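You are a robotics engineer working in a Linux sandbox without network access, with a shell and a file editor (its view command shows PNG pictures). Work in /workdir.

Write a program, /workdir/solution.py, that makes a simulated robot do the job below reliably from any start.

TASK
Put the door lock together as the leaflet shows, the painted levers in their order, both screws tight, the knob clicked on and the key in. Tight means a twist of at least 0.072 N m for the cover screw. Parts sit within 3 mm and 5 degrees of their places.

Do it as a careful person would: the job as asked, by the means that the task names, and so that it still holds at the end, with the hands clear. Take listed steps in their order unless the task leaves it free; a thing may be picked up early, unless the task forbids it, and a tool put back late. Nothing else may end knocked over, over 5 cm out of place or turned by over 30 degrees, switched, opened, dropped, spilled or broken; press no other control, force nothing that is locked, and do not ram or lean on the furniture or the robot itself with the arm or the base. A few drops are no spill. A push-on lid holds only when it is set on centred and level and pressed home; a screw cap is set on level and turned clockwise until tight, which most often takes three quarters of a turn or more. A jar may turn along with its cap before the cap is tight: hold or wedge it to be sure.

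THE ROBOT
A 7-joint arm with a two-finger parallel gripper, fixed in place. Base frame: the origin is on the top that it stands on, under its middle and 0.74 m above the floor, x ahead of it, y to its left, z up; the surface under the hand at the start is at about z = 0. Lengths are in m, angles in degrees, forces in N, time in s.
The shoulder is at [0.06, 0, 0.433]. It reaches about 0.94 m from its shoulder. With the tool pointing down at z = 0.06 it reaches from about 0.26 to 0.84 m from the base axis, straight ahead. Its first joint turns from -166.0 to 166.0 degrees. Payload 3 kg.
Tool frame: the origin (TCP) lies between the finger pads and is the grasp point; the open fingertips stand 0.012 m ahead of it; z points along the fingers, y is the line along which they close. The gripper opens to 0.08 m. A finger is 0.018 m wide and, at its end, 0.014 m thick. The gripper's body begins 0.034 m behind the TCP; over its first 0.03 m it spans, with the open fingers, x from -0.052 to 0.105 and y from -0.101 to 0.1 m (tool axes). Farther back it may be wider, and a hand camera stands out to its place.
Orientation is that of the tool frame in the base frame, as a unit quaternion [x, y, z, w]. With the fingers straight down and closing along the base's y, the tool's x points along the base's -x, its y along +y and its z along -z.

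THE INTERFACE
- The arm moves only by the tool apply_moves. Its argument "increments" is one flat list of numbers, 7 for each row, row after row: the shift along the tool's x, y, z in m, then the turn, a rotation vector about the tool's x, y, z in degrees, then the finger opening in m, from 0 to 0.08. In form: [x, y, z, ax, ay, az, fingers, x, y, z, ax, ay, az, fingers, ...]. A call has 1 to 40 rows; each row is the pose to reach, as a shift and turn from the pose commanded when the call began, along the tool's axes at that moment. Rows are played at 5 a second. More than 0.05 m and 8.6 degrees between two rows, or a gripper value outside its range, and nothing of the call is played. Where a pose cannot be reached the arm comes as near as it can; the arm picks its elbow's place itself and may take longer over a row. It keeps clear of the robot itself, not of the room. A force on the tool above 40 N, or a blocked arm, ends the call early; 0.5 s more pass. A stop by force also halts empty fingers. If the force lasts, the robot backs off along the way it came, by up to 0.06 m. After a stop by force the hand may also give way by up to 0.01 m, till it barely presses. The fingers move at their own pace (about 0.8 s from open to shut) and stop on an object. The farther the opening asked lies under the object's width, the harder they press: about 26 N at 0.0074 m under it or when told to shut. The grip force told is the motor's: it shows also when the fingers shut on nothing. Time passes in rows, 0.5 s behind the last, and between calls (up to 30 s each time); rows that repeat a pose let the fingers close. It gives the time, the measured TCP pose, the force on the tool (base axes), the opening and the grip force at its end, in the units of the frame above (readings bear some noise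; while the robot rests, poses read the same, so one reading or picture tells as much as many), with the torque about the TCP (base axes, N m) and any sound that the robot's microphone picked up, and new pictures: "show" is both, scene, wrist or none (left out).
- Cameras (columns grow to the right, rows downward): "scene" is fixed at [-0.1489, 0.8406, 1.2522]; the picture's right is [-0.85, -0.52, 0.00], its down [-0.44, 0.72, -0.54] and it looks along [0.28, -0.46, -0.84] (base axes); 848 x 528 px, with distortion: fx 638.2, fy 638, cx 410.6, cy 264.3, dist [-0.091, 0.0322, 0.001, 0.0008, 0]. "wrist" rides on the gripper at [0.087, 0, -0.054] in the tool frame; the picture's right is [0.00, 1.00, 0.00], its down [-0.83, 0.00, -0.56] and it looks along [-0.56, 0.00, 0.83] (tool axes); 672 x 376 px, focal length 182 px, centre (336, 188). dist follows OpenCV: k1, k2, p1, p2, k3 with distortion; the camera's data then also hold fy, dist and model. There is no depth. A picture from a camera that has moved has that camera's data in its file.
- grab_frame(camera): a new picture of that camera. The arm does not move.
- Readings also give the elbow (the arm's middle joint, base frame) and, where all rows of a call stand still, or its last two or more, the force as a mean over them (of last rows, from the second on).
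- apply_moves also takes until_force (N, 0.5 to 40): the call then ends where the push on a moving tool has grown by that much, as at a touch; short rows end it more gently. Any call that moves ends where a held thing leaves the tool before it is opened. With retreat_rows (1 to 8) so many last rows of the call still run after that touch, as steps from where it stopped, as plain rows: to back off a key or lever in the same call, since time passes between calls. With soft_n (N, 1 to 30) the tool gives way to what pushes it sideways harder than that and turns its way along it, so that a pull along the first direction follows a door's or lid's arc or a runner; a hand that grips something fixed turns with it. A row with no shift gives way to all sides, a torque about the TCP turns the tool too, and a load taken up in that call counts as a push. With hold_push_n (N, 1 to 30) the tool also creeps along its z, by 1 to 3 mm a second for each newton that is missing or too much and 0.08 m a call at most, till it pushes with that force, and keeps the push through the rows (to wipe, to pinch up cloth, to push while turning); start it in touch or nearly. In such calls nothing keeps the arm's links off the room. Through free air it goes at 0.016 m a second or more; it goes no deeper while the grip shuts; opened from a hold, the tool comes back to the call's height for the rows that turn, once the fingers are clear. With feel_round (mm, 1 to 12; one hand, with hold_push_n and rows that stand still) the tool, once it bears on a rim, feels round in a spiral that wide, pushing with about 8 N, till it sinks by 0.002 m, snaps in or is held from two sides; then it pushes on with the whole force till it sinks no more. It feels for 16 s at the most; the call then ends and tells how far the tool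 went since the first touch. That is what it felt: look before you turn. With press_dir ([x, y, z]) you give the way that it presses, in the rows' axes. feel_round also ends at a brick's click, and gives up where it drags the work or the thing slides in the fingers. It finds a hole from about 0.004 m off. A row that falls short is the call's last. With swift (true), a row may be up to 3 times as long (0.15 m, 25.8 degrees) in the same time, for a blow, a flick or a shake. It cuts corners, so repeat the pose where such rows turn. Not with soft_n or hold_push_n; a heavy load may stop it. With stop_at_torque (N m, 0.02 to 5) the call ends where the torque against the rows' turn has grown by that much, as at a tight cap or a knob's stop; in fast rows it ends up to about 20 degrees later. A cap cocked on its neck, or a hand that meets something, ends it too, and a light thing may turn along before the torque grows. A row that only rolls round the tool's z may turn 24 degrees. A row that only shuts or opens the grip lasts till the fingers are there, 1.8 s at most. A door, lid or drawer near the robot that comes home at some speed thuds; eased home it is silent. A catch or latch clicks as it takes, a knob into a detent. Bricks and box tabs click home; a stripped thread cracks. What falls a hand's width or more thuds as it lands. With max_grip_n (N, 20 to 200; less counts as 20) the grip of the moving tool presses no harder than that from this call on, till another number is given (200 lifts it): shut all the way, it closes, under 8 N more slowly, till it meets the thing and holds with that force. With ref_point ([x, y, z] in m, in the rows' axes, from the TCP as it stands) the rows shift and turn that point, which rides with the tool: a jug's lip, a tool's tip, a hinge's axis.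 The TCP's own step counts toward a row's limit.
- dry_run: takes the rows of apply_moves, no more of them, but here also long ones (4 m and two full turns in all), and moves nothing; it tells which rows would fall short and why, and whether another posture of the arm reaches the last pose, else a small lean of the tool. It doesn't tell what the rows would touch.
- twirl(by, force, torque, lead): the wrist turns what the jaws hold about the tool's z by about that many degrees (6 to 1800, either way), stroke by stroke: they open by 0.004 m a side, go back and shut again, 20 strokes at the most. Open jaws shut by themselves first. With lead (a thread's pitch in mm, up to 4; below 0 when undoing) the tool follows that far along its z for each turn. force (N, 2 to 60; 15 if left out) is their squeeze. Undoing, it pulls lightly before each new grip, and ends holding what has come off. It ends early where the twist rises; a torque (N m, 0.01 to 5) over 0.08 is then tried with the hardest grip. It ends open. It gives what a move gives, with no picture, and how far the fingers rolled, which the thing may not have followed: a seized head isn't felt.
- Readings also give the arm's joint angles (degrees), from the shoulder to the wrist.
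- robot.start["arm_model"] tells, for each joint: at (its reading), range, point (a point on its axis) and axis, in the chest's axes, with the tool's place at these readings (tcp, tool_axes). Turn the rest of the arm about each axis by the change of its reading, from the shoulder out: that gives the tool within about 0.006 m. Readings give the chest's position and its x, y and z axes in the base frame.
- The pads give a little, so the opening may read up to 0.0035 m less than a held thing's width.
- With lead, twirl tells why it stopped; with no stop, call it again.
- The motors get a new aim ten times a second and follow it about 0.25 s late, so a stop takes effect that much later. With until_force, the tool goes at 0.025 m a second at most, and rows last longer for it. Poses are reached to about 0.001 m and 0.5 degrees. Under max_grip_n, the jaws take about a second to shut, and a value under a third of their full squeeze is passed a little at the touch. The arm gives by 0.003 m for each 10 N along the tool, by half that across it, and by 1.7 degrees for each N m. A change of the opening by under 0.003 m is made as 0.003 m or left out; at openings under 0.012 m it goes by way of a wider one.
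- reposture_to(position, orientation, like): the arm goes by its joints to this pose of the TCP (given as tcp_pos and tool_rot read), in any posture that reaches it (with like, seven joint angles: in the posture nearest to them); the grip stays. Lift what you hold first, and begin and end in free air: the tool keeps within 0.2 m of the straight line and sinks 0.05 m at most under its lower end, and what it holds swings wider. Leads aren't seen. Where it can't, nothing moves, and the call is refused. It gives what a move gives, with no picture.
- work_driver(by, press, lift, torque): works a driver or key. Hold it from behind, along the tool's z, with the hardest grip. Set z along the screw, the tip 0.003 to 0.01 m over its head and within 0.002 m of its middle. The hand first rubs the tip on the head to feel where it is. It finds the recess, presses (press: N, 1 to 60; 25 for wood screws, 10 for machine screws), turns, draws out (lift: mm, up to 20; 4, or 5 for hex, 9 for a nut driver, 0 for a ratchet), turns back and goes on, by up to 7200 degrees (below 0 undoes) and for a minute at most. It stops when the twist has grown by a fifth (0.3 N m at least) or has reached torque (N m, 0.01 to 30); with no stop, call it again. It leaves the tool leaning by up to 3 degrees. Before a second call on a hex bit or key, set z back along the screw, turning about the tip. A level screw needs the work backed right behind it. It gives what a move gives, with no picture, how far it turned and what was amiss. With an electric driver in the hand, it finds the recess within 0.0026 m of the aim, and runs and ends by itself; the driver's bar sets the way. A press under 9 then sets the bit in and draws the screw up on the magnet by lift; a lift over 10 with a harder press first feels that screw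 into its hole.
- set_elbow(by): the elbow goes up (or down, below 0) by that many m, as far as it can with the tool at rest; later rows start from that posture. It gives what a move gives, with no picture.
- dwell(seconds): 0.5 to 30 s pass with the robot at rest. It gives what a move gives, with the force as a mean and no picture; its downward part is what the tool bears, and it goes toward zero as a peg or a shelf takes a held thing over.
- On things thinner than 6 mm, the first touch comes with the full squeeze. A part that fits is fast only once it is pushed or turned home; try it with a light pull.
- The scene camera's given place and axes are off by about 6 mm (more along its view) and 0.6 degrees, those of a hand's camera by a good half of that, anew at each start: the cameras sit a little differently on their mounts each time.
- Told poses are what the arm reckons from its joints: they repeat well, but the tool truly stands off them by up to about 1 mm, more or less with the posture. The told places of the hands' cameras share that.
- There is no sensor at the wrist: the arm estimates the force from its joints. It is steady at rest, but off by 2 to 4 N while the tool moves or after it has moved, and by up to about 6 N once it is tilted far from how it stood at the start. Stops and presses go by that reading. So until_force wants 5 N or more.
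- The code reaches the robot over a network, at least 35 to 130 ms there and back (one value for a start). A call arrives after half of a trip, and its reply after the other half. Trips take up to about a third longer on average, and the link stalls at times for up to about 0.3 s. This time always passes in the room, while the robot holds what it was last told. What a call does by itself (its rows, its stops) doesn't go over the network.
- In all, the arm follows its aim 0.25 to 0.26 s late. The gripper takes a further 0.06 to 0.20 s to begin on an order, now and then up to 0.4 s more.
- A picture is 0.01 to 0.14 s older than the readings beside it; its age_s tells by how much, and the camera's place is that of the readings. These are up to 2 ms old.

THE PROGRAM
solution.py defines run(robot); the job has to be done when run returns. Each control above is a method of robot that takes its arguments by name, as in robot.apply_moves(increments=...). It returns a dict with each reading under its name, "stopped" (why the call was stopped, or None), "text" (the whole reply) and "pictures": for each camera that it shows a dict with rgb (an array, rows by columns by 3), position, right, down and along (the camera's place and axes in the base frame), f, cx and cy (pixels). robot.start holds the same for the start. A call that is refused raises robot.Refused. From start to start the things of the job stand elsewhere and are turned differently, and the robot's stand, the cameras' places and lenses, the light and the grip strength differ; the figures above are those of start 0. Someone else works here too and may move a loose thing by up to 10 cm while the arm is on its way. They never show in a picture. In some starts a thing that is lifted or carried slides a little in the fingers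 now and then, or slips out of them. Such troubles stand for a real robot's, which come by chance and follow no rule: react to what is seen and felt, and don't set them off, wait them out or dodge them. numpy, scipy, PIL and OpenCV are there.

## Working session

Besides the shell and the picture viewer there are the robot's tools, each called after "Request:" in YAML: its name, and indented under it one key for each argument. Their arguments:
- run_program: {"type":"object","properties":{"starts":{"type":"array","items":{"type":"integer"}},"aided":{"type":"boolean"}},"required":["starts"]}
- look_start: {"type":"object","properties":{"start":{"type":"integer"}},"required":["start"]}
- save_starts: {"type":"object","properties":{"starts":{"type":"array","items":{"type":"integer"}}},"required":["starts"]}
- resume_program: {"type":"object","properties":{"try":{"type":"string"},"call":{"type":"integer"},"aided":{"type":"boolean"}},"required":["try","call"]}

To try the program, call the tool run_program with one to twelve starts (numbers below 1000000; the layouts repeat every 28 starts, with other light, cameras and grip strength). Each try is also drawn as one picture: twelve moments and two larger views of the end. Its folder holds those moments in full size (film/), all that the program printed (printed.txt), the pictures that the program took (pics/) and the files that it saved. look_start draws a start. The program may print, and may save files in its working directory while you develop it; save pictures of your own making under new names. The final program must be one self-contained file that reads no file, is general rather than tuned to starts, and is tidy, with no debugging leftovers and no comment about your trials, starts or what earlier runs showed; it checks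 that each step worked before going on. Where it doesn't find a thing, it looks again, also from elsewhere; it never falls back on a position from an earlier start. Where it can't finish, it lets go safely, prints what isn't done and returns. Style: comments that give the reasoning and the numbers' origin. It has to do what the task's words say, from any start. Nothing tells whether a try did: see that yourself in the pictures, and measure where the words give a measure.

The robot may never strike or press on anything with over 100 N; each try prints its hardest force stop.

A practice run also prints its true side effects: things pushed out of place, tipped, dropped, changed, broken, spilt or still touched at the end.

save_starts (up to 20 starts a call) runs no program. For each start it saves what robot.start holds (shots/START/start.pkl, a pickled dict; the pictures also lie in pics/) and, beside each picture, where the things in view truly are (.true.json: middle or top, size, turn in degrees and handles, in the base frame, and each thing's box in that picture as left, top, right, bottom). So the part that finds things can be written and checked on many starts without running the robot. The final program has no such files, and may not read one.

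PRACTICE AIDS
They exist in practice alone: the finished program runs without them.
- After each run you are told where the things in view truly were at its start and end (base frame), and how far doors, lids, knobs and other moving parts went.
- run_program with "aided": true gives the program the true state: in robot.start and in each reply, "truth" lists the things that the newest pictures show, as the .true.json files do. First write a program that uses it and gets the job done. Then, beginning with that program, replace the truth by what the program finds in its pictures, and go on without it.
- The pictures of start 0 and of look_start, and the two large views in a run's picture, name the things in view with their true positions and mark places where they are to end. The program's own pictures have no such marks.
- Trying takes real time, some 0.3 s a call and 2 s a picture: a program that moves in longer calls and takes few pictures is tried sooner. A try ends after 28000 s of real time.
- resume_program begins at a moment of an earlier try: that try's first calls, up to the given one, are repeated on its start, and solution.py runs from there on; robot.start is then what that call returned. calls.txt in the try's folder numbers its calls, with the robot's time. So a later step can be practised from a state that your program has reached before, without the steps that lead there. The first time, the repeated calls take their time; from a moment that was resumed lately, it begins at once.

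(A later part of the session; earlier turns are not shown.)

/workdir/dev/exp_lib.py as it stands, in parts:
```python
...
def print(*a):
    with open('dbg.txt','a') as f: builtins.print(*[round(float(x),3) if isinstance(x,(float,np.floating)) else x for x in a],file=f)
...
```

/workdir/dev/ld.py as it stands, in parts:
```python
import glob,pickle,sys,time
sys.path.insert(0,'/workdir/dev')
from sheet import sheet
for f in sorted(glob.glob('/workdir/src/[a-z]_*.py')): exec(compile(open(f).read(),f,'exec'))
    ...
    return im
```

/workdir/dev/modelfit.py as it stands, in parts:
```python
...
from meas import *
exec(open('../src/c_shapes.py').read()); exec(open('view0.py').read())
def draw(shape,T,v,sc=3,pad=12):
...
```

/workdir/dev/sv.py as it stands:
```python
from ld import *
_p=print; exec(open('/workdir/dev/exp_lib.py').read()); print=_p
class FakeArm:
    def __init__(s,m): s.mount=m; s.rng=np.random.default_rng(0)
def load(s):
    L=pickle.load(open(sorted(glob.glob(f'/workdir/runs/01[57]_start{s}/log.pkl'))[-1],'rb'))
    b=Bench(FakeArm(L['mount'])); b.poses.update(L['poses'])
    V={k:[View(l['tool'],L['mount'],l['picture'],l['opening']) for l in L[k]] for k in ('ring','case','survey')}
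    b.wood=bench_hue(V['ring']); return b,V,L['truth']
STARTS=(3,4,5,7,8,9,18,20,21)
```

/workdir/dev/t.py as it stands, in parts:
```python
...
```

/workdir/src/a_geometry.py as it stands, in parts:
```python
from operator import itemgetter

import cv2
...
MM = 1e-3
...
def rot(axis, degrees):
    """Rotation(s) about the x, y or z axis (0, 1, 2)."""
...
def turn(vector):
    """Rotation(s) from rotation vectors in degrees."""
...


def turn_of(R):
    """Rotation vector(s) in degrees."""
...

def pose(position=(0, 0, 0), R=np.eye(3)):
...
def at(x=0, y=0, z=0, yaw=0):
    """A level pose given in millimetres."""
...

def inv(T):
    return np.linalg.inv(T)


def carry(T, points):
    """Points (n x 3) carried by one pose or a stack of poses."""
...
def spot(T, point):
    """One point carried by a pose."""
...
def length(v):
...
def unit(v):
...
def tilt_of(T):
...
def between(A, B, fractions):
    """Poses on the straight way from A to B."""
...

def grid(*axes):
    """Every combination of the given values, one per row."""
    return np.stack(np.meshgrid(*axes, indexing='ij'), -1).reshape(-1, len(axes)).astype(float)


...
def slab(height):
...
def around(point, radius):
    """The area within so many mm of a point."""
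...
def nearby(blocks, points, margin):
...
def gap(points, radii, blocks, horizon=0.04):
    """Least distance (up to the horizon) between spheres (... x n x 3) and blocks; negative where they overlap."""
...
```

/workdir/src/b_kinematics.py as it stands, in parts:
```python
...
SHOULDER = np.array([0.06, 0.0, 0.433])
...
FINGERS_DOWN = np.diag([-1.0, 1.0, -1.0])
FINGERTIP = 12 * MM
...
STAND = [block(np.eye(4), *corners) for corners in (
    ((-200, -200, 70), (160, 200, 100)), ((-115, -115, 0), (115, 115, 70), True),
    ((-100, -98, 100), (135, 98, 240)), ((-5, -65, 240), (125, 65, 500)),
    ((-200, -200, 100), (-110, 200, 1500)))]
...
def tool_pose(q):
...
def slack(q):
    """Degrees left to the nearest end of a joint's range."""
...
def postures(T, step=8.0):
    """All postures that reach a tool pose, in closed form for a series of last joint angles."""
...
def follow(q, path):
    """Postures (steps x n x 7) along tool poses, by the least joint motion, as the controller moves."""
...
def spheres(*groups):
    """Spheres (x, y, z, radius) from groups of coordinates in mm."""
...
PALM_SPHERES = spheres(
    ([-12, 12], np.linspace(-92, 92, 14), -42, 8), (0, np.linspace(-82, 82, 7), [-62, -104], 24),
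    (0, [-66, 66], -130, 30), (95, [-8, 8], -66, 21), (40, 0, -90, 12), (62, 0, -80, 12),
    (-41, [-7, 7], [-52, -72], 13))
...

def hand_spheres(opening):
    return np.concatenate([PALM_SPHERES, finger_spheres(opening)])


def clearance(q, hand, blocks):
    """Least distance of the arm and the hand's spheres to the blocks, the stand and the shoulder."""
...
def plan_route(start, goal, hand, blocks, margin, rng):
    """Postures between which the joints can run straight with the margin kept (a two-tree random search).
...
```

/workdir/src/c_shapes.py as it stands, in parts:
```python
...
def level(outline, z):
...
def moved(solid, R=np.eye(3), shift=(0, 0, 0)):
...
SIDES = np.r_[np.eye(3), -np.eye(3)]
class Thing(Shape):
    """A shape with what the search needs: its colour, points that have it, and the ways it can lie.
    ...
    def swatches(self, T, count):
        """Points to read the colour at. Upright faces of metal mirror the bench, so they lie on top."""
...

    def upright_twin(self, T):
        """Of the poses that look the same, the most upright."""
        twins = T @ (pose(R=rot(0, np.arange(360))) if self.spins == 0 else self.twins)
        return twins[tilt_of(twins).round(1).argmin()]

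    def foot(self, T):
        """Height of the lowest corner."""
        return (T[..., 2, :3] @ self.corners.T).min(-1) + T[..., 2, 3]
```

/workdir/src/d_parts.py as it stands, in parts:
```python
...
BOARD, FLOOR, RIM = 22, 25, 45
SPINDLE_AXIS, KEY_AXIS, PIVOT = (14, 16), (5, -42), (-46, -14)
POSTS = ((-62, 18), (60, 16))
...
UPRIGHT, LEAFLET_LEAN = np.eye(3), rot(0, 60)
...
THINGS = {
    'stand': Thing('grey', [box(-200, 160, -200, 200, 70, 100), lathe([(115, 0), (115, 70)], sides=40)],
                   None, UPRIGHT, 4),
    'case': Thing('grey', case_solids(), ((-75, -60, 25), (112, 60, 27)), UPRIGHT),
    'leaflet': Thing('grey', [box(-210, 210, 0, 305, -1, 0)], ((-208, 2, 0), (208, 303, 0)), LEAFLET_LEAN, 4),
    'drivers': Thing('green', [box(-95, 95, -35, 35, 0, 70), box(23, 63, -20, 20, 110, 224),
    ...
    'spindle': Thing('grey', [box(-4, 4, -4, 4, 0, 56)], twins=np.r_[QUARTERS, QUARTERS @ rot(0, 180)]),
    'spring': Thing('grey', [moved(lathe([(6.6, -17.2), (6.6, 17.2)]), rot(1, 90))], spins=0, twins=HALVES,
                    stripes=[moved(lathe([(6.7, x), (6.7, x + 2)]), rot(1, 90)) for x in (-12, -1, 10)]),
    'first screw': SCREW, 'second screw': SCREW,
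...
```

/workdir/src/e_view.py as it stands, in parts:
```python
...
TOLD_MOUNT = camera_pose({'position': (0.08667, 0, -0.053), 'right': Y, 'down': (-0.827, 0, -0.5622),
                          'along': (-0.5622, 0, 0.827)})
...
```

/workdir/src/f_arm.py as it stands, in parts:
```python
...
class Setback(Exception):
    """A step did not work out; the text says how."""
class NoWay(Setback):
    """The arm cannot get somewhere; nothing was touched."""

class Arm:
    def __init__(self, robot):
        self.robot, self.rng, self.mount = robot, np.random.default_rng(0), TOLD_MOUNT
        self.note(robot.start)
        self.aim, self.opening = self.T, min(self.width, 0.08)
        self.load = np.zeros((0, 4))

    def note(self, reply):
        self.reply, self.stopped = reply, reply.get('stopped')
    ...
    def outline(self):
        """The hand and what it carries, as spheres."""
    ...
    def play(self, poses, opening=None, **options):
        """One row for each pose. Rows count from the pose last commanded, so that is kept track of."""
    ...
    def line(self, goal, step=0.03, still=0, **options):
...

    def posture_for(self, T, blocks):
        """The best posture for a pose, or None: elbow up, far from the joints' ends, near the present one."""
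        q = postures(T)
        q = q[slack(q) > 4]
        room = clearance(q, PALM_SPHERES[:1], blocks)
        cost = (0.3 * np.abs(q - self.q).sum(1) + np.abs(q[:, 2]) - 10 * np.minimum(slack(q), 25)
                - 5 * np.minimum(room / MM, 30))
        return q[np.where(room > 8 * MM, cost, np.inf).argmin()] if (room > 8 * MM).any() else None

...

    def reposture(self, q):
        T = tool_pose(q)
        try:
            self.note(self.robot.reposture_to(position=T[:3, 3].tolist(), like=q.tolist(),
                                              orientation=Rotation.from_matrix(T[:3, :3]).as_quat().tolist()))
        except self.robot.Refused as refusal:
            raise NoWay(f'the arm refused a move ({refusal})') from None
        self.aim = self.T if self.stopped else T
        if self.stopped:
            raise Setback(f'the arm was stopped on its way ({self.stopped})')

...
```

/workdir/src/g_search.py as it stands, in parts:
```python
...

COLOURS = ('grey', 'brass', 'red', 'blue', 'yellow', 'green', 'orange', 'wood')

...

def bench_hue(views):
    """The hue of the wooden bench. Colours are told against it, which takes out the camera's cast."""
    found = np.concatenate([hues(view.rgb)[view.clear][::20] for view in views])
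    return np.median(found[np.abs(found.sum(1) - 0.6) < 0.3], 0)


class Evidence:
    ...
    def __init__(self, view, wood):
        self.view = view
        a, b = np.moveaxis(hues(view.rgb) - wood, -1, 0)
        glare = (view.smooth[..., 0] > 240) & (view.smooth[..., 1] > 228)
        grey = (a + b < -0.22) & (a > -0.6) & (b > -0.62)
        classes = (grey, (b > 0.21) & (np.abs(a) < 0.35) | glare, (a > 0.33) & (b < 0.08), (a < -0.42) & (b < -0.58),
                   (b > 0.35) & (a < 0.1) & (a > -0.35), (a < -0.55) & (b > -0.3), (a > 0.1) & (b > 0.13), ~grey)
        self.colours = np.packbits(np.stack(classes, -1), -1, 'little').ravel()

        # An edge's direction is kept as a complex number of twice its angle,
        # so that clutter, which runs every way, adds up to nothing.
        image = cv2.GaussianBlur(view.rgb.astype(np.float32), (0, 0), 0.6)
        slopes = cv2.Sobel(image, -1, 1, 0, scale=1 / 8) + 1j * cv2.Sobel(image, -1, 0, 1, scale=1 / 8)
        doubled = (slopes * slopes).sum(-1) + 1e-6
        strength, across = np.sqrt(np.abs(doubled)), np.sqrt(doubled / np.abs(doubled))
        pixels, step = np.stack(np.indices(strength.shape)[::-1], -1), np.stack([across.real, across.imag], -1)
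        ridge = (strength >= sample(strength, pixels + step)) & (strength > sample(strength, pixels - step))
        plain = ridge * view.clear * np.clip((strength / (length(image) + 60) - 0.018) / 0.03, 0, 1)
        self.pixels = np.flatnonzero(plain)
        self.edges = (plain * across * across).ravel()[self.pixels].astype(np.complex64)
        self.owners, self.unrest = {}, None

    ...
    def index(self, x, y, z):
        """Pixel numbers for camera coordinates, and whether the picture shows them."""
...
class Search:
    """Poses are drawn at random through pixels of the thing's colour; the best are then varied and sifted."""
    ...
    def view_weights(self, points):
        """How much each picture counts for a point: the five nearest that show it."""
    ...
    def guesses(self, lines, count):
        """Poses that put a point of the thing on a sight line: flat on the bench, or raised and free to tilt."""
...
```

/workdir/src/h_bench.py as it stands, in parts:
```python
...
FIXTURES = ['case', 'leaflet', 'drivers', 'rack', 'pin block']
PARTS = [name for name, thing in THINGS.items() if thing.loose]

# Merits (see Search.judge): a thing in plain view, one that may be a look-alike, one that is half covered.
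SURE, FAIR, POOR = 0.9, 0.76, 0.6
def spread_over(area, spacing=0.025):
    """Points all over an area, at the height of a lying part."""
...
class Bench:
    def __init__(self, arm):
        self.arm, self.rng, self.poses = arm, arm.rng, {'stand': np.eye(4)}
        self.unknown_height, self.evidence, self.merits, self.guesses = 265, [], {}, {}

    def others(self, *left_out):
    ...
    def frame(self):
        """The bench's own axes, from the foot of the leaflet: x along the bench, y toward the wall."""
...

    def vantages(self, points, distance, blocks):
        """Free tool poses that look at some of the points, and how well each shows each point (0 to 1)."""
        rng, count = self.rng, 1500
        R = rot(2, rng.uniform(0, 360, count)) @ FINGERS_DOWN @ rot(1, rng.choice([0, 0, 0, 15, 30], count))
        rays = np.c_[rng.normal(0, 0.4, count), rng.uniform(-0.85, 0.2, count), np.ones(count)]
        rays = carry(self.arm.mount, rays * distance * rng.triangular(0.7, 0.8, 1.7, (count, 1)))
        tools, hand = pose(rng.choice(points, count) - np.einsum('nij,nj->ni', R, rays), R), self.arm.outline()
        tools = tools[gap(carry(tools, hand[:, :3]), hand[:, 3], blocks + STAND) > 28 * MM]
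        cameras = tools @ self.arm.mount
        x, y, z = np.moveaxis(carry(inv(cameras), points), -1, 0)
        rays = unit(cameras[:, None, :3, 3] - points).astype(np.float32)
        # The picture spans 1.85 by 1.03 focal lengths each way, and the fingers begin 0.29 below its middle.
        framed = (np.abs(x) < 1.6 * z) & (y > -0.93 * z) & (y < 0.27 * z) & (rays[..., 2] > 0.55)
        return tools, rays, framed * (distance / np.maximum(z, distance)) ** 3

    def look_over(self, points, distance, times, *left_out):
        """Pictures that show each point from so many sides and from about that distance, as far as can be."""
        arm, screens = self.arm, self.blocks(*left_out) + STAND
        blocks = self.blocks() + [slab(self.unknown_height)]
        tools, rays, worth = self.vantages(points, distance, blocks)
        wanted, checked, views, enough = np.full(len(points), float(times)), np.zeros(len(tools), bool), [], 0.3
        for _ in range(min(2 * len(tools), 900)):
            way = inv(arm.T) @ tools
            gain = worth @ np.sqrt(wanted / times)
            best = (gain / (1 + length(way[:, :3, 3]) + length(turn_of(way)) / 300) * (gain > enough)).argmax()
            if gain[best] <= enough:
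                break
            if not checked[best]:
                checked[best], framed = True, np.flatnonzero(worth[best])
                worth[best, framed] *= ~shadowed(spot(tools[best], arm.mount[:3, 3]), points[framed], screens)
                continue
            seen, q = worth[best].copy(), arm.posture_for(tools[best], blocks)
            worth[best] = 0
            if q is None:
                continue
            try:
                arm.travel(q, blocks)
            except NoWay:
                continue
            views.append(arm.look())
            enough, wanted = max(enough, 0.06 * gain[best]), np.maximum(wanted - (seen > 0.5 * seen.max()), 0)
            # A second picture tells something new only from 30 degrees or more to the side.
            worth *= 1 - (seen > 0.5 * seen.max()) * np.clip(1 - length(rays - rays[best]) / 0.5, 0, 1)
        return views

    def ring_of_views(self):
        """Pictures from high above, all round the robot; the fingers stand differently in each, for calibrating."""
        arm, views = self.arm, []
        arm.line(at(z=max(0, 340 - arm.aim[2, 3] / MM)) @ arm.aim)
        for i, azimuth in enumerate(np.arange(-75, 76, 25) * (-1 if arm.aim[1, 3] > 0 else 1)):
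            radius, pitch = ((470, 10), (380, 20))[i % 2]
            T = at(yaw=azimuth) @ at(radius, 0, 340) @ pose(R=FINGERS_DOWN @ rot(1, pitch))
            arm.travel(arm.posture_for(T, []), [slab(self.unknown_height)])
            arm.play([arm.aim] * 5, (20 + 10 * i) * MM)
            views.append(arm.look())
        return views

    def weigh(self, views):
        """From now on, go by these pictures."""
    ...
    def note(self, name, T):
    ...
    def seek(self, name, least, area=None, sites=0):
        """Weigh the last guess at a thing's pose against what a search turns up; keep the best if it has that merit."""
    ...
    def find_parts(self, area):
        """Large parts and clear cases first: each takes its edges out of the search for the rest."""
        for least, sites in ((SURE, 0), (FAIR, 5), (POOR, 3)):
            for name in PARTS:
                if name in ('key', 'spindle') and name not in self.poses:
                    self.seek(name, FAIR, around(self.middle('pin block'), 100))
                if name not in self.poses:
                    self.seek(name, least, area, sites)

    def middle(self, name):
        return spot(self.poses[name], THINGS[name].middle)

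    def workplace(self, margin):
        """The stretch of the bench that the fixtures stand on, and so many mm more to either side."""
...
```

View /workdir/v/a.png

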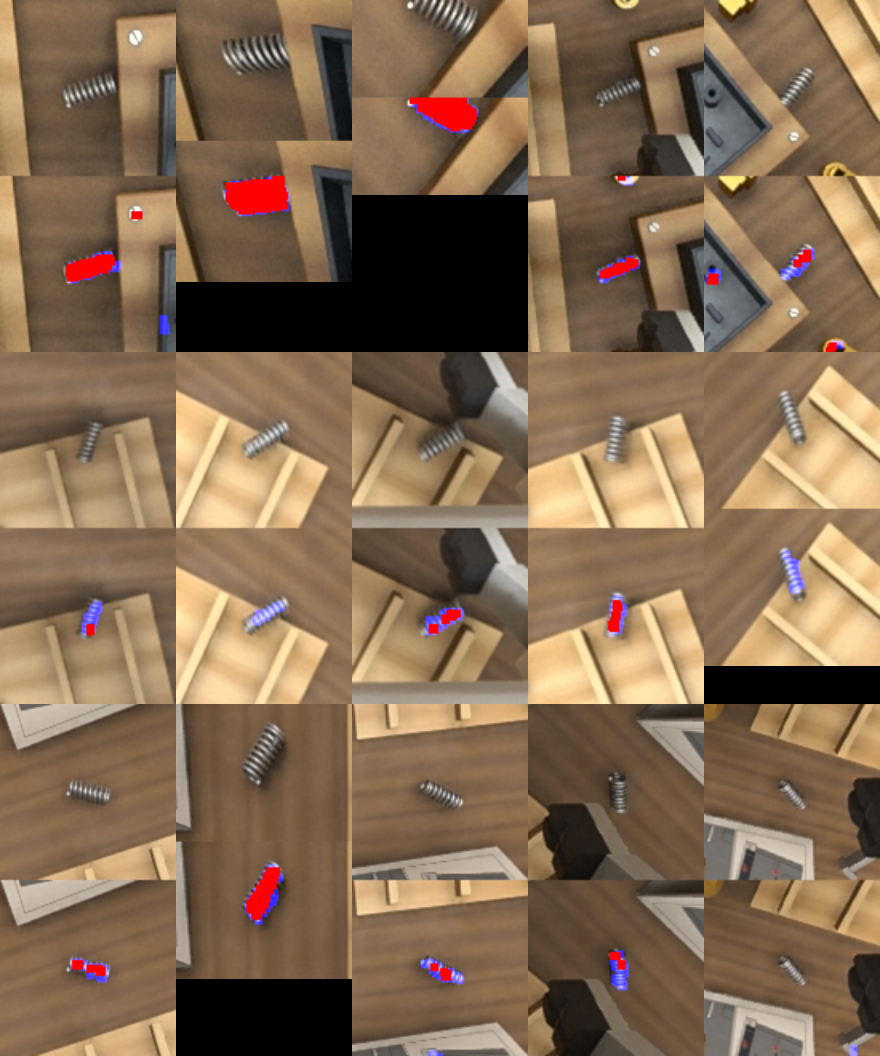

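```bash
cd /workdir; python3 - <<'E'
p='src/g_search.py'; s=open(p).read()
s=s.replace("'orange', 'wood')","'orange', 'wood', 'striped')")
s=s.replace('''(a > 0.1) & (b > 0.13), ~grey)
        self.colours = np.packbits(np.stack(classes, -1), -1, 'little').ravel()
''','''(a > 0.1) & (b > 0.13), ~grey,
                   stripes(view.rgb) > 0.12)
        self.colours = sum(found.ravel().astype(np.uint16) << bit for bit, found in enumerate(classes))
''')
s=s.replace('''def bench_hue(views):''','''def stripes(rgb):
    """How strongly light and dark alternate all over a patch of 5 x 5 pixels, as on a spring's coils."""
    light, patch = np.log(rgb.sum(-1, dtype=np.float32) + 60), np.ones((5, 5))
    ripple = cv2.morphologyEx(light, cv2.MORPH_CLOSE, patch) - cv2.morphologyEx(light, cv2.MORPH_OPEN, patch)
    return cv2.morphologyEx(ripple, cv2.MORPH_OPEN, patch)


def bench_hue(views):''')
open(p,'w').write(s)
p='src/d_parts.py'; s=open(p).read()
s=s.replace("'spring': Thing('grey',","'spring': Thing('striped',").replace("stripes=[","coils=[")
open(p,'w').write(s)
p='src/c_shapes.py'; s=open(p).read()
s=s.replace("stripes","coils")
old=s[s.index('    def upright_twin'):s.index('    def foot(')]
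s=s.replace(old,'''    def upright_twin(self, T):
        """Of the poses that look the same, the most upright one; a round thing gets its y axis level."""
        twins = T @ (self.twins if self.spins is None else pose(R=rot(self.spins, np.arange(360))))
        return twins[(tilt_of(twins).round(1) + np.abs(twins[:, 2, 1]) * (self.spins is not None)).argmin()]

''')
open(p,'w').write(s)

p='src/f_arm.py'; s=open(p).read()
s=s.replace('''        self.load = np.zeros((0, 4))
''','''        self.load, self.refused = np.zeros((0, 4)), []
''')
old=s[s.index('    def posture_for'):s.index('    def reposture(')]
s=s.replace(old,'''    def move(self, goal, step=0.03, **options):
        """A straight move on which nothing should be met."""
        self.line(goal, step, **options)
        if self.stopped or length((self.T - goal)[:3, 3]) > 6 * MM:
            self.aim = self.T
            raise Setback(f'the hand did not arrive ({self.stopped})')

    def feel(self, goal, force=6):
        """A slow move (7.5 mm a second) that ends at a touch; tells whether there was one."""
        self.line(goal, 1.5 * MM, until_force=force)
        return bool(self.stopped)

    def set_fingers(self, opening, **options):
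        self.play([self.aim] * 3, opening, **options)

    def can_follow(self, poses):
        """Whether the controller, which keeps its own distance from the robot's body, would go that way."""
        steps = inv(self.aim) @ np.array(poses)
        rows = np.c_[steps[:, :3, 3], turn_of(steps), np.full(len(steps), self.opening)]
        return 'row' not in str(self.robot.dry_run(increments=rows.ravel().tolist()).get('would fall short'))

    def strain(self, q):
        """What speaks against postures: a leaning elbow, a joint near its end, a folded arm, an earlier refusal."""
        refused = sum(np.abs(q - other)[..., :6].max(-1) < 20 for other in self.refused)
        folded = np.maximum(q[..., 3] - 155, 0) * (1 + np.maximum(np.abs(q[..., 4]) - 40, 0) / 10)
        return np.abs(q[..., 2]) + 10 * np.maximum(25 - slack(q), 0) + 3 * folded + 300 * refused

    def posture_for(self, path, blocks):
        """The best posture at the end of a path from which the arm can follow it back, and its strain; or None."""
        q = postures(path[0])
        q = q[slack(q) > 2]
        if not len(q):
            return None
        q = q[np.argsort(self.strain(q) + 0.3 * np.abs(q - self.q).sum(1))[:24]]
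        q = np.concatenate([[q], *([follow(q, path[1:])] if len(path) > 1 else [])])
        room = clearance(q, PALM_SPHERES[:0], blocks).min(0)
        strain = self.strain(q).max(0) + 5 * np.maximum(30 - room / MM, 0)
        good = (room > 6 * MM) & (slack(q).min(0) > 2) & (clearance(q, PALM_SPHERES, []).min(0) > 2 * MM)
        best = np.where(good, strain + 0.3 * np.abs(q[-1] - self.q).sum(1), np.inf).argmin()
        return (q[-1, best], strain[best]) if good[best] else None

    def travel(self, goal, blocks):
        """Go to a posture by the joints, 25 mm clear of everything."""
        route = plan_route(self.q, goal, self.outline(), blocks, 25 * MM, self.rng)
        if route is None:
            self.refused.append(goal)
            raise NoWay('there is no free way for the arm')
        for a, b in zip(route, route[1:]):
            count = int(np.abs((b - a) * [1, 1, 1, 1, 1, 1, 0.3]).max() / 60) + 1
            for q in np.linspace(a, b, count + 1)[1:]:
                try:
                    self.reposture(q)
                except self.robot.Refused as refusal:
                    self.refused.append(goal)
                    raise NoWay(f'the arm refused a move ({refusal})') from None

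''')
old=s[s.index("        try:\n            self.note(self.robot.reposture_to"):s.index("        self.aim = self.T if self.stopped else T")]
s=s.replace(old,'''        self.note(self.robot.reposture_to(position=T[:3, 3].tolist(), like=q.tolist(),
                                          orientation=Rotation.from_matrix(T[:3, :3]).as_quat().tolist()))
''')
open(p,'w').write(s)

p='src/h_bench.py'; s=open(p).read()
s=s.replace("def look_over(self, points, distance, times, *left_out):","def look_over(self, points, distance, times, left_out=(), apart=30):")
s=s.replace('''        """Pictures that show each point from so many sides and from about that distance, as far as can be."""''','''        """Pictures that show each point from about that distance and from so many sides, so many degrees apart."""''')
s=s.replace('''            seen, q = worth[best].copy(), arm.posture_for(tools[best], blocks)
            worth[best] = 0
            if q is None:
                continue
            try:
                arm.travel(q, blocks)''','''            seen, posture = worth[best].copy(), arm.posture_for([tools[best]], blocks)
            worth[best] = 0
            if posture is None:
                continue
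            try:
                arm.travel(posture[0], blocks)''')
s=s.replace('''            # A second picture tells something new only from 30 degrees or more to the side.
''','').replace("length(rays - rays[best]) / 0.5, 0, 1)","length(rays - rays[best]) / np.radians(apart), 0, 1)")
s=s.replace("arm.travel(arm.posture_for(T, []), [slab","arm.travel(arm.posture_for([T], [])[0], [slab")
s=s.replace('''        return tools, rays, framed * (distance / np.maximum(z, distance)) ** 3''','''        slanting = np.clip(2.7 - 2 * rays[..., 2], 0, 1)
        return tools, rays, framed * slanting * (distance / np.maximum(z, distance)) ** 3''')
s=s.replace('''        self.unknown_height, self.evidence, self.merits, self.guesses = 265, [], {}, {}
''','''        self.unknown_height, self.evidence, self.merits, self.guesses, self.fitted = 265, [], {}, {}, []
''')
s=s.replace("blocks = self.blocks() + [slab(self.unknown_height)]\n        tools","blocks = self.air_blocks()\n        tools")
s=s.replace('''    def vantages(self''','''    def air_blocks(self):
        """Obstacles for the ways between tasks: these also pass over anything that has been overlooked or moved."""
        return self.blocks() + [slab(self.unknown_height)]

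    def vantages(self''')
old=s[s.index("        for least, sites in ((SURE, 0)"):s.index("    def middle(")]
s=s.replace(old,'''        for names in ([name for name in PARTS if name not in SCREWS], SCREWS):
            for least, sites in ((SURE, 0), (FAIR, 5), (POOR, 3)):
                for name in names:
                    if name in ('key', 'spindle') and name not in self.poses:
                        self.seek(name, FAIR, around(self.middle('pin block'), 100))
                    if name not in self.poses:
                        self.seek(name, least, area, sites)

    def review(self, names):
        """Check known things against the pictures, where two of them show the thing well."""
        for name in names:
            thing, T = THINGS[name], self.poses[name]
            if (Search(self, name).view_weights(carry(T, thing.swatches(T, 12))) > 0).mean(1).sum() > 1.5:
                self.seek(name, FAIR) or self.seek(name, 0.45, self.surroundings(name, 25))

    def survey(self, area):
        self.weigh(self.look_over(spread_over(area), 0.24, 3))
        self.review([name for name in FIXTURES[1:] + self.loose() if gap(self.middle(name)[None], 0, [area]) < 0])
        self.find_parts(area)

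    def inspect(self, name):
        """Look closely at the place where a part is thought to be, and at its neighbours. Tells whether it is there."""
        thing, T = THINGS[name], self.guesses[name]
        near = [other for other in self.loose() if other != name
                and length(self.middle(other) - self.middle(name)) < thing.radius + THINGS[other].radius + 0.02]
        points = carry(T, thing.swatches(T, 8)) + 2 * MM * Z
        self.weigh(self.look_over(points, 0.15 + 0.4 * thing.radius, 3, PARTS + ['pin block'], 55))
        wider = self.surroundings(name, 50)
        self.seek(name, POOR, self.surroundings(name, 25))
        self.review(near)
        for other in PARTS:
            if other not in self.poses:
                self.seek(other, FAIR, wider)
        return name in self.poses

    def locate(self, name):
        """Find a part as it lies now: where it was last seen, else round that place, else on the whole bench."""
        areas = [self.workplace(300), self.workplace(450)]
        if name in self.guesses:
            areas.insert(0, self.surroundings(name, 130))
            if self.inspect(name):
                return
        for area in areas:
            self.survey(area)
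            if name in self.guesses and self.inspect(name):
                return
        raise NotFound(f'the {name} was not found')

    def loose(self):
        return [name for name in PARTS if name in self.poses and name not in self.fitted]

    def surroundings(self, name, margin):
        return around(self.middle(name), THINGS[name].radius / MM + margin)

''')
s=s.replace("return spot(self.poses[name], THINGS[name].middle)","return spot(self.guesses[name], THINGS[name].middle)")
s=s.replace('''if thing.loose]
''','''if thing.loose]
SCREWS = ['first screw', 'second screw']
''',1)
open(p,'w').write(s)
p='src/f_arm.py'; s=open(p).read()
s=s.replace('''class Arm:''','''class NotFound(Setback):
    """A thing is nowhere to be seen."""


class Arm:''')
open(p,'w').write(s)

p='src/b_kinematics.py'; s=open(p).read()
s=s.replace('''def hand_spheres(opening):''','''def finger_skin(opening, half_width=9):
    """Both fingers' outsides as small spheres, for work in tight places. Behind the pads the fingers thicken."""
    xs, rings = np.linspace(1.2 - half_width, half_width - 1.2, 6), []
    for z in (7, 3, -1, -6, -11, -16, -21, -26, -32):
        ys = np.linspace(1.2, np.interp(z, [-26, -6], [27, 14.3]) - 1.2, 5)
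        rings += [(xs, ys[[0, -1]], z, 1.2), (xs[[0, -1]], ys[1:-1], z, 1.2)]
    one = spheres((xs, np.linspace(1.2, 13.1, 5), 10.8, 1.2), *rings) + [0, opening / 2, 0, 0]
    return np.concatenate([one, one * [1, -1, 1, 1]])


def hand_spheres(opening):''').replace("def finger_skin","@lru_cache(None)\ndef finger_skin")
open(p,'w').write(s)
p='src/a_geometry.py'; s=open(p).read()
s=s.replace("from operator import itemgetter\n","from collections import namedtuple\nfrom functools import lru_cache\nfrom itertools import islice, product\nfrom operator import itemgetter\n")
s=s.replace('''def inv(T):''','''def raised(T, height):
    """A pose so many mm higher; a stack of poses for several heights."""
    return pose(np.multiply.outer(height, Z) * MM) @ T


def inv(T):''')
s=s.replace('''def grid(*axes):''','''def along(corners, step):
    """Poses at most a step apart on the straight ways from corner to corner."""
    legs = [between(A, B, np.linspace(0, 1, int(length((B - A)[:3, 3]) / step) + 2)[1:])
            for A, B in zip(corners, corners[1:])]
    return np.concatenate([[corners[0]], *legs])


def grid(*axes):''')
open(p,'w').write(s)
E
cat > src/i_steps.py <<'E'
# ----------------------------------------------------------------------------
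# The leaflet's steps (mm). A pinch is a point between two opposite faces, the
# direction across them, their distance, and how far under the point the
# fingertips reach; its cost ranks it among the others.
# ----------------------------------------------------------------------------

Pinch = namedtuple('Pinch', 'point across width depth cost')

# seat: the part's pose in the case's frame. hover: the height over it at which the part still clears all.
# drop: the height from which it may be let go where the fingers do not fit in any deeper.
# facing: the side of the part that the hand camera should see.
Step = namedtuple('Step', 'seat hover drop pinches facing', defaults=[np.zeros(3)])

ANY_WAY = rot(2, np.arange(0, 180, 15)) @ Y


def pinches(points, directions, width, depths, cost=0):
    """Every combination; later points and depths are worse."""
    return [Pinch(np.array(point) * MM, across, width * MM, depth * MM, cost + 2 * i + 6 * k)
            for i, point in enumerate(points) for across in directions for k, depth in enumerate(depths)]


def lever_step(number, name):
    """The levers lie 2.55 mm apart on the pivot's collar; they are held across the belly, near their centre."""
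    low, high = THINGS[name].low[1] / MM, THINGS[name].high[1] / MM
    height = 29.4 + 2.55 * number
    return Step(at(*PIVOT, height), RIM + 4 - height, 3,
                pinches([(x, (low + high) / 2, 1.2) for x in (38, 35, 42, 50, 58)], [Y], high - low, [3.2, 1.1]), -X)


LEVERS = [colour + ' lever' for colour in ('red', 'blue', 'yellow', 'green', 'orange')]
SCREW_PINCHES = pinches([(0, 0, 13.5)], ANY_WAY, 8.6, [3, 1.5])
STEPS = {
    'follower': Step(at(*SPINDLE_AXIS, FLOOR), 7, 0, pinches([(0, 0, 12.5)], ANY_WAY, 20, [4])
                     + pinches([(0, 0, 20.5)], ANY_WAY, 13.6, [3], 10), Y),
    'deadbolt': Step(at(32, -14, FLOOR), 24, 9, pinches([(44.5, 0, 11)], [X], 35.3, [5, 2])
                     + pinches([(34, 0, 11), (42, 0, 11)], [Y], 29.6, [5, 2])
                     + pinches([(16, 0, 1.6), (-20, 0, 1.6), (-50, 0, 1.6)], [Y], 19.6, [1.5], 30)),
    **{name: lever_step(number, name) for number, name in enumerate(LEVERS)},
    'snib': Step(at(32, 64.5, FLOOR), 24, 9, pinches([(0, 10.5, 13), (0, 7.3, 13)], [X], 28, [5, 2])
                 + pinches([(0, 0, 10)], [Y], 24.6, [4, 2])),
    'spring': Step(at(-23, 42.2, 31.6), 24, 18, pinches([(0, 0, 0), (8, 0, 0), (-8, 0, 0), (14, 0, 0), (-14, 0, 0)],
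                                                        [Y], 13.2, [4.5, 2.5])),
    'latch bolt': Step(at(47, 40.3, FLOOR), 24, 9, pinches([(1.5, 2, 9), (-10, 2, 9), (-25, 2, 9)], [Y], 8, [4, 2])
                       + pinches([(22, -2, 12)], [Y], 20, [4, 2], 10)),
    'cover': Step(at(0, 0, RIM), 6, 0, pinches([(-29, -27, 7.5)], [Y], 12, [4])
                  + pinches([(-37.65, -27, 7.5)], [X], 39.1, [4], 25)),
    # Unscrewed, a screw stands on the start of its thread, 4.5 mm short of home.
    **{name: Step(at(*post, 40.5), 11, 2, SCREW_PINCHES) for name, post in zip(SCREWS, POSTS)},
    'keep': Step(at(100.8, 0, FLOOR), 25, 9, pinches([(0, y, 21) for y in (0, 20, -20, 45, -45)], [X], 30.8, [4, 2])),
    'key': Step(at(*KEY_AXIS, FLOOR), 33, 0, pinches([(0, 0, 57)], [X], 4.4, [7, 3])
                + pinches([(0, 0, 59.7)], [Y], 26, [6, 2], 15), -Y),
    'spindle': Step(at(*SPINDLE_AXIS, FLOOR), 27, 0, pinches([(0, 0, 46)], [X, Y], 8, [8, 3.5])
                    + pinches([(0, 0, 10)], [X, Y], 8, [3.5], 6)),
    'rose': Step(at(*SPINDLE_AXIS, 48), 37, 3, pinches([(0, 0, 4.5)], ANY_WAY, 40, [3])),
    'knob': Step(at(*SPINDLE_AXIS, 58), 27, 0, pinches([(0, 0, 35)], [Y], 33, [8, 4])
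                 + pinches([(0, 0, 36)], [X], 54, [8, 4], 8) + pinches([(0, 0, 14)], ANY_WAY, 22, [5], 25)),
}
E
cat > src/j_plans.py <<'E'
# ----------------------------------------------------------------------------
# Planning how to take a part up and set it down
# ----------------------------------------------------------------------------

# path: the tool's poses from the part out to free air. posture: the arm's at the path's far end.
Taking = namedtuple('Taking', 'cost path posture width opening in_the_way')
Setting = namedtuple('Setting', 'cost place drop posture')


def hand_room(tools, opening, blocks, half_width=9):
    """The least distance from the fingers, or 2 mm short of that from the hand's body, to the blocks."""
    skin = finger_skin(round(opening, 4), half_width)
    return np.minimum(gap(carry(tools, skin[:, :3]), skin[:, 3], blocks, 3 * MM),
                      gap(carry(tools, PALM_SPHERES[:, :3]), PALM_SPHERES[:, 3], blocks, 5 * MM) - 2 * MM)


def leaning(R, pitch, depth):
    """The tool pitched about its y, and set so that the fingertips' lower corners are a depth past the origin."""
    inset = depth / (np.cos(np.radians(pitch)) + abs(np.sin(np.radians(pitch))))
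    return pose(R=R @ rot(1, pitch)) @ pose([np.sign(pitch) * (9 * MM - inset), 0, inset - FINGERTIP])


def grasps(name, T):
    """(cost, tool pose, width) for each pinch, either way round and at several pitches."""
    step = STEPS[name]
    downs = [-T[:3, 2]] * int(tilt_of(T) < 50) + [-Z] * int(tilt_of(T) > 8)
    for pinch, side, down in product(step.pinches, (1, -1), downs):
        y = side * T[:3, :3] @ pinch.across
        if abs(y[2]) < 0.6:
            x = unit(np.cross(y, down))
            for pitch in (0, 15, -15, -25, 30, 38, 45, 60):
                tool = pose(spot(T, pinch.point)) @ leaning(np.c_[x, y, np.cross(x, y)], pitch, pinch.depth)
                # A thin part is held by the corners of the pads alone if the hand leans.
                lean = (180 - tilt_of(inv(T) @ tool)) * (1.5 if name in LEVERS + ['cover'] else 0.4)
                yield pinch.cost + lean - 4 * tool[:3, 0] @ T[:3, :3] @ step.facing, tool, pinch.width


def outward(point):
    """The level direction from the robot's plate to a point; from under the plate, the shortest way out."""
    T, half, _ = STAND[0]
    offset = (point - T[:3, 3]) * [1, 1, 0]
    beyond = (np.abs(offset) - half)[:2]
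    return unit(np.sign(offset) * np.r_[np.maximum(beyond - min(beyond.max() - 20 * MM, 0), 0), 0])


def cheapest(plans, count):
    """The best of the first few plans, which come roughly in order of cost."""
    return min(islice(filter(None, plans), count), key=first, default=None)


class Planner:
    """Plans for one part, among the other things as they lie now."""

    def __init__(self, bench, name):
        self.bench, self.arm, self.name, self.thing = bench, bench.arm, name, THINGS[name]
        self.T, self.blocks = bench.guesses[name], bench.blocks(name) + STAND
        self.outline = self.thing.samples[0][:150]
        movable = [other for other in bench.loose() if other not in (name, 'key', 'spindle')]
        self.neighbours = {other: THINGS[other].blocks(bench.poses[other]) for other in movable}
        self.fixed = bench.blocks(name, *movable) + STAND

    def lying_on(self):
        """The parts that lifting this one would lift too."""
        found, heights = [], np.array([2, 3.5, 5, 7, 9, 12, 15, 20])
        for other, blocks in self.neighbours.items():
            thing, T = THINGS[other], self.bench.poses[other]
            rising = gap(carry(raised(self.T, heights), self.thing.inner[:200]), 0, blocks, MM)
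            sinking = gap(carry(raised(T, -heights), thing.inner[:200]), 0, self.thing.blocks(self.T), MM)
            if min(rising.min(), sinking.min()) < -0.9 * MM:
                found.append(other)
        return sorted(found, key=lambda other: -self.bench.middle(other)[2])

    def seats(self):
        """(cost, pose) of the part's place in the lock."""
        return [(0, T) for T in self.bench.poses['case'] @ STEPS[self.name].seat @ self.thing.twins]

    def free_places(self, upright):
        """(cost, pose) of places on the bare bench within easy reach.

        A part that lies on its side may be let go leaning by 18 degrees; it falls the rest of the way.
        """
        bench, thing = self.bench, self.thing
        points = spread_over(bench.workplace(180), 0.02)
        room = gap(points[:, None], 0, self.blocks[1:], 0.2) - thing.radius
        depth, reach = carry(inv(bench.frame()), points)[:, 1], length((points - SHOULDER)[:, :2])
        cost = (20 * length(points - bench.middle(self.name)) + 300 * np.maximum(0.08 - room, 0)
                + 200 * np.maximum(np.abs(reach - 0.52) - 0.13, 0) + 500 * np.maximum(-0.46 - depth, 0))
        cost[(room < 0.02) | (depth < thing.radius - 0.54) | (np.abs(reach - 0.52) > 0.23)] = np.inf
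        stances = [(0, UPRIGHT)]
        if tilt_of(self.T) > 50:
            stances.append((10, turn(18 * unit(np.cross(self.T[2, :3], Z)))))
            stances += [] if upright else [(40, self.T[:3, :3])]
        places = []
        for _ in range(3):
            best = cost.argmin()
            for (extra, R), yaw in product(stances, range(0, 360, 45) if np.isfinite(cost[best]) else []):
                T = pose(points[best], rot(2, yaw) @ R) @ pose(-thing.middle)
                places.append((cost[best] + extra, raised(T, -thing.foot(T) / MM)))
            cost[length(points - points[best]) < 0.1] = np.inf
        return sorted(places, key=first)

    def setting(self, grip, width, places, most_drop):
        """How to bring the part to one of the places; grip is the tool's pose in the part's frame."""
        drops = np.arange(0, most_drop + 0.1, 0.5)

        def plan(cost, place):
            tool = place @ grip
            top = max(88 - self.thing.foot(place) / MM, STEPS[self.name].hover + 25)
            if hand_room(raised(tool, np.linspace(most_drop, top, 6)), width + 2 * MM, self.blocks).min() < -0.2 * MM:
                return None
            drop = drops[(hand_room(raised(tool, drops), width + 2 * MM, self.blocks) >= -0.2 * MM).argmax()]
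            posture = self.arm.posture_for(raised(tool, np.linspace(drop, top, 3)), self.blocks)
            return posture and Setting(cost + 1.5 * drop + 0.04 * posture[1], place, drop, posture[0])

        places = sorted(places, key=lambda p: p[0] + length(turn_of(inv(self.arm.T) @ p[1] @ grip)) / 100)
        return cheapest((plan(*place) for place in places), 8)

    def clear_path(self, path, opening, carried, blocks):
        """Whether the hand, and the part if it comes along, get through. What the part touches now is its support."""
        tools = along(path, 12 * MM)
        if hand_room(tools, opening, blocks, 10).min() < 0:
            return False
        points = carry(tools[:carried] @ inv(path[0]) @ self.T, self.outline)
        apart = [b for b in nearby(blocks, points.reshape(-1, 3), 0) if gap(points[0], 0, [b]) > 0]
        return gap(points + 2 * MM * Z, 0, apart).min() > -MM and gap(points, 0, STAND[:1]).min() > 4 * MM

    def to_free_air(self, tool):
        return raised(tool, max(112 - tool[2, 3] / MM, 15))

    def taking(self, places, most_drop, failures, shifting=False):
        """A grasp that also suits one of the places. With shifting, other parts may be in its way."""
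        blocks = self.fixed if shifting else self.blocks
        blocks = nearby(blocks, self.bench.middle(self.name)[None], 0.4)
        tight = nearby(blocks, self.bench.middle(self.name)[None], 0.25) + self.thing.blocks(self.T)
        out = outward(self.bench.middle(self.name))

        def plan(cost, tool, width):
            if hand_room(tool, width + 1.5 * MM, tight, 9.7) < 0:
                return None
            spare = next((s for s in (14, 9, 5) if hand_room(tool, width + (s + 1.5) * MM, tight, 9.7) >= 0), None)
            if spare is None:
                return None
            opening, up = width + spare * MM, unit(Z - tool[:3, 1] * tool[2, 1])
            for detour, way in enumerate((40 * up, -70 * tool[:3, 2], 70 * out + 12 * Z, 150 * out + 20 * Z)):
                path = [tool, pose(way * MM) @ tool, self.to_free_air(pose(way * MM) @ tool)]
                if abs(way @ tool[:3, 1]) > 3:
                    # The fingers have to be off the part before the hand goes sideways.
                    path = [tool, *(pose(14 * MM * up) @ np.array(path))]
                if self.clear_path(path, opening, None, blocks):
                    posture = self.arm.posture_for(along(path, 0.04), self.fixed)
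                    setting = posture and self.setting(inv(self.T) @ tool, width, places, most_drop)
                    if not setting:
                        return None
                    others = [other for other, own in self.neighbours.items() if shifting and not (
                        self.clear_path(path, opening + 1.5 * MM, None, own) and hand_room(tool, width, own) > 0)]
                    cost += (14 - spare) ** 2 / 6 + 5 * detour + 0.04 * posture[1] + setting.cost + 30 * len(others)
                    return Taking(cost, path, posture[0], width, opening, others)
            return None

        return cheapest((plan(*grasp) for grasp in self.ranked(grasps(self.name, self.T), failures, tight)), 6)

    def ranked(self, options, failures, blocks):
        """The options (cost, tool pose, ...) that leave room for the hand's body; those like earlier failures last."""
        options = list(options)
        tools = np.array([option[1] for option in options]).reshape(-1, 4, 4)
        room = gap(carry(tools, PALM_SPHERES[:, :3]), PALM_SPHERES[:, 3], blocks, 5 * MM)
        extra = 15 - gap(carry(tools, PALM_SPHERES[:, :3]), PALM_SPHERES[:, 3], STAND, 15 * MM) / MM
        for failure in failures:
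            way = inv(failure) @ tools
            extra += 40 * (length(way[:, :3, 3]) < 15 * MM) * np.maximum(1 - length(turn_of(way)) / 40, 0)
        return sorted(((option[0] + more, *option[1:]) for option, more, free in zip(options, extra, room > 2 * MM)
                       if free), key=first)

    def dragging(self, failures):
        """A way to press the shut fingertips on a part that is too near the robot, and draw it out."""
        thing, middle = self.thing, self.bench.middle(self.name)
        out, fixed = outward(middle), nearby(self.fixed, middle[None], 0.4)
        points = carry(self.T, thing.top(SIDES[(SIDES @ self.T[2, :3]).argmax()], self.bench.rng))
        ways = sorted((abs(angle) / 3 + (90 - far) / 3, rot(2, angle) @ out * far * MM)[:1] + (angle, far)
                      for angle in range(-80, 81, 20) for far in (90, 60, 35))

        def plan(cost, tool):
            if hand_room(raised(tool, 1), 0, fixed + thing.blocks(self.T)) < 0:
                return None
            found = []
            for extra, angle, far in ways:
                path = [tool, pose(rot(2, angle) @ out * far * MM) @ tool]
                path.append(self.to_free_air(path[1]))
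                carried = len(along(path[:2], 12 * MM))
                if self.clear_path(path, 0, carried, fixed) and self.clear_path(raised(np.array(path), 8), 0, 1, fixed):
                    others = [other for other, own in self.neighbours.items() if not self.clear_path(path, 0, carried, own)]
                    found.append((cost + extra + 20 * len(others), path, others))
            cost, path, others = min(found, key=first, default=(0, None, None))
            posture = path and self.arm.posture_for(along(path, 0.04), self.fixed)
            return posture and Taking(cost + 0.04 * posture[1], path, posture[0], 0, 0, others)

        options = ((0.2 * length(point - spot(self.T, thing.centre)) / MM + 0.2 * abs(pitch),
                    pose(point) @ leaning(rot(2, yaw) @ FINGERS_DOWN, pitch, 0))
                   for point in points[:24] for yaw in range(0, 360, 15) for pitch in (0, -20, 30, 42))
        return cheapest((plan(*option) for option in self.ranked(options, failures, fixed)[:150]), 5)
E
cd dev; export OMP_NUM_THREADS=1 OPENBLAS_NUM_THREADS=1; python3 - <<'E'
s=open('sv.py').read()
s=s.replace('''class FakeArm:
    def __init__(s,m): s.mount=m; s.rng=np.random.default_rng(0)''','''class FakeArm(Arm):
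    def __init__(s,m): s.mount=m; s.rng=np.random.default_rng(0); s.q=np.array([0,0,0,130,0,50,-40.]); s.T=tool_pose(s.q); s.refused=[]''').replace("b.poses.update(L['poses'])","b.poses.update(L['poses']); b.guesses.update(b.poses)")
open('sv.py','w').write(s)
E
timeout 560 python3 t.py 3 4 5 7 8 & timeout 560 python3 t.py 9 18 20 21; wait
```

```text
9 58s spring 0.84; first 0.97 [ 374 -233 2 1]; second 0.55 [ 251 -357 22 78]
18 43s red le 0.81; spring 0.71; first 0.98 [412 437 0 1]; second 0.89 [567 122 14 1]
20 53s blue l 0.81; spring 0.66; first 0.94 [ 287 -191 2 1]; second 0.94 [434 151 1 2]
21 44s spring 0.81; first 1.02 [ -18 -321 1 1]; second 0.97 [ 182 -182 4 3]
3 51s knob 0.83; first 0.96 [ 399 -368 2 1]; second 0.63 [480 -63 3 81]
4 38s key 0.82; spindl 0.83 ![ 0 1 -1 -9 0]; spring 0.76; first 0.93 [418 -68 2 1]; second 0.91 [325 144 1 1]
5 39s blue l 0.73; spring 0.85; first 1.02 [ 184 -280 1 1]; second 0.92 [ 414 -204 0 2]
7 48s spring 0.82; first 0.99 [435 -69 1 2]; second 0.97 [ 663 -311 1 1]
8 49s red le 0.80; spring 0.76; first 0.95 [ 332 -461 2 1]; second 0.93 [ 291 -569 2 0]
```

```bash
cd /workdir/dev; cat > tp.py <<'E'
from sv import *
def pitch(G): return round(float(np.degrees(np.arcsin(G[2,0]))))
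def advance(b,n,chain,o):
    P=Planner(b,n); st=STEPS[n]
    top=[x for x in P.lying_on() if x not in chain]
    if top: o.append(f'[{top[0][:6]} on {n[:6]}]'); return advance(b,top[0],chain+[n],o)
    aims=[(P.free_places(False),8)] if chain else [(P.seats(),st.drop),(P.free_places(True),8)]
    for (k,(pl,dr)),sh in [(a,sh) for sh in (False,True) for a in enumerate(aims)]:
        p=P.taking(pl,dr,[],sh)
        if p: break
    if not p:
        p=P.dragging([])
        if not p: o.append(f'NONE {n}'); return None
    if p.in_the_way:
        x=[x for x in p.in_the_way if x not in chain]
        if not x: o.append(f'CYCLE {n}'); return None
        o.append(f'[{x[0][:6]} by {n[:6]}]'); return advance(b,x[0],chain+[n],o)
    if p.width==0:
        o.append(f'drag {n[:6]} {(p.path[1]-p.path[0])[:2,3]*1000//1} p{pitch(p.path[0])} at {(inv(P.T)@p.path[0])[:2,3]*1000//1}'); b.note(n,p.path[1]@inv(p.path[0])@P.T); return False
    g=inv(P.T)@p.path[0]; S=P.setting(g,p.width,pl,dr); b.note(n,S.place if tilt_of(S.place)>30 or tilt_of(S.place)<1 else pose(S.place[:3,3]*[1,1,0]))
    seat=not chain and k==0
    if VERB or not seat or p.cost>32+25*(n=='spring'): o.append(f"{'' if seat else 'park '}{n[:6]} c{p.cost:.0f} w{p.width*1000:.0f}+{(p.opening-p.width)*1000:.0f} p{pitch(p.path[0])}/{pitch(S.place@g)} d{S.drop} {(g[:3,3]*1000).round() if VERB else ''}")
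    return seat
VERB=len(sys.argv)==2
for s in map(int,sys.argv[1:]):
    b=Bench(FakeArm(TOLD_MOUNT)); b.poses=pickle.load(open(f'/tmp/poses{s}.pkl','rb')); b.guesses=dict(b.poses); t=time.time(); o=[]
    for n in STEPS:
        if n not in b.poses: continue
        for k in range(8):
            r=advance(b,n,[],o)
            if r is not False: break
        b.note(n,b.poses['case']@STEPS[n].seat); b.fitted.append(n)
    print(s,'%.0fs'%(time.time()-t),'; '.join(o))
E
export OMP_NUM_THREADS=1 OPENBLAS_NUM_THREADS=1; timeout 300 python3 tp.py 3; timeout 500 python3 tp.py 4 5 7 8 & timeout 500 python3 tp.py 9 18 20 21; wait
```

```text
Still running in the background as job /tmp/bash_jobs.1000/e1528dbb0be0 (pid 4445).
```

```bash
J=/tmp/bash_jobs.1000/e1528dbb0be0; cat $J/stdout $J/stderr; kill -- -$(cat $J/pid)
```

```text
(no output)
```

```bash
cd /workdir/dev; export OMP_NUM_THREADS=1 OPENBLAS_NUM_THREADS=1; sed -i "s/^        b.note(n,b.poses\['case'\]@STEPS\[n\].seat); b.fitted.append(n)/&\n        if VERB: print('%.1f'%(time.time()-t),'; '.join(o),flush=True); o=[]/" tp.py; timeout -s INT 40 python3 tp.py 3 2>&1 | tail -42 | cut -c1-200
```

```text
11.4 NONE follower
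Traceback (most recent call last):
  File "/workdir/dev/tp.py", line 30, in <module>
    r=advance(b,n,[],o)
  File "/workdir/dev/tp.py", line 12, in advance
    p=P.dragging([])
  File "/workdir/src/j_plans.py", line 200, in dragging
    return cheapest((plan(*option) for option in self.ranked(options, failures, fixed)[:150]), 5)
  File "/workdir/src/j_plans.py", line 48, in cheapest
    return min(islice(filter(None, plans), count), key=first, default=None)
  File "/workdir/src/j_plans.py", line 200, in <genexpr>
    return cheapest((plan(*option) for option in self.ranked(options, failures, fixed)[:150]), 5)
                     ~~~~^^^^^^^^^
  File "/workdir/src/j_plans.py", line 190, in plan
    if self.clear_path(path, 0, carried, fixed) and self.clear_path(raised(np.array(path), 8), 0, 1, fixed):
                                                    ~~~~~~~~~~~~~~~^^^^^^^^^^^^^^^^^^^^^^^^^^^^^^^^^^^^^^^^
  File "/workdir/src/j_plans.py", line 121, in clear_path
    if hand_room(tools, opening, blocks, 10).min() < 0:
       ~~~~~~~~~^^^^^^^^^^^^^^^^^^^^^^^^^^^^
  File "/workdir/src/j_plans.py", line 14, in hand_room
    gap(carry(tools, PALM_SPHERES[:, :3]), PALM_SPHERES[:, 3], blocks, 5 * MM) - 2 * MM)
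    ~~~^^^^^^^^^^^^^^^^^^^^^^^^^^^^^^^^^^^^^^^^^^^^^^^^^^^^^^^^^^^^^^^^^^^^^^^
  File "/workdir/src/a_geometry.py", line 144, in gap
    for T, half, round_ in nearby(blocks, flat.T, horizon + np.max(radii)):
                           ~~~~~~^^^^^^^^^^^^^^^^^^^^^^^^^^^^^^^^^^^^^^^^^
  File "/workdir/src/a_geometry.py", line 135, in nearby
    if (np.abs(T[:3, 3] - (low + high) / 2) < np.abs(T[:3, :3]) @ half + (high - low) / 2).all()]
                                              ~~~~~~^^^^^^^^^^^
KeyboardInterrupt
```

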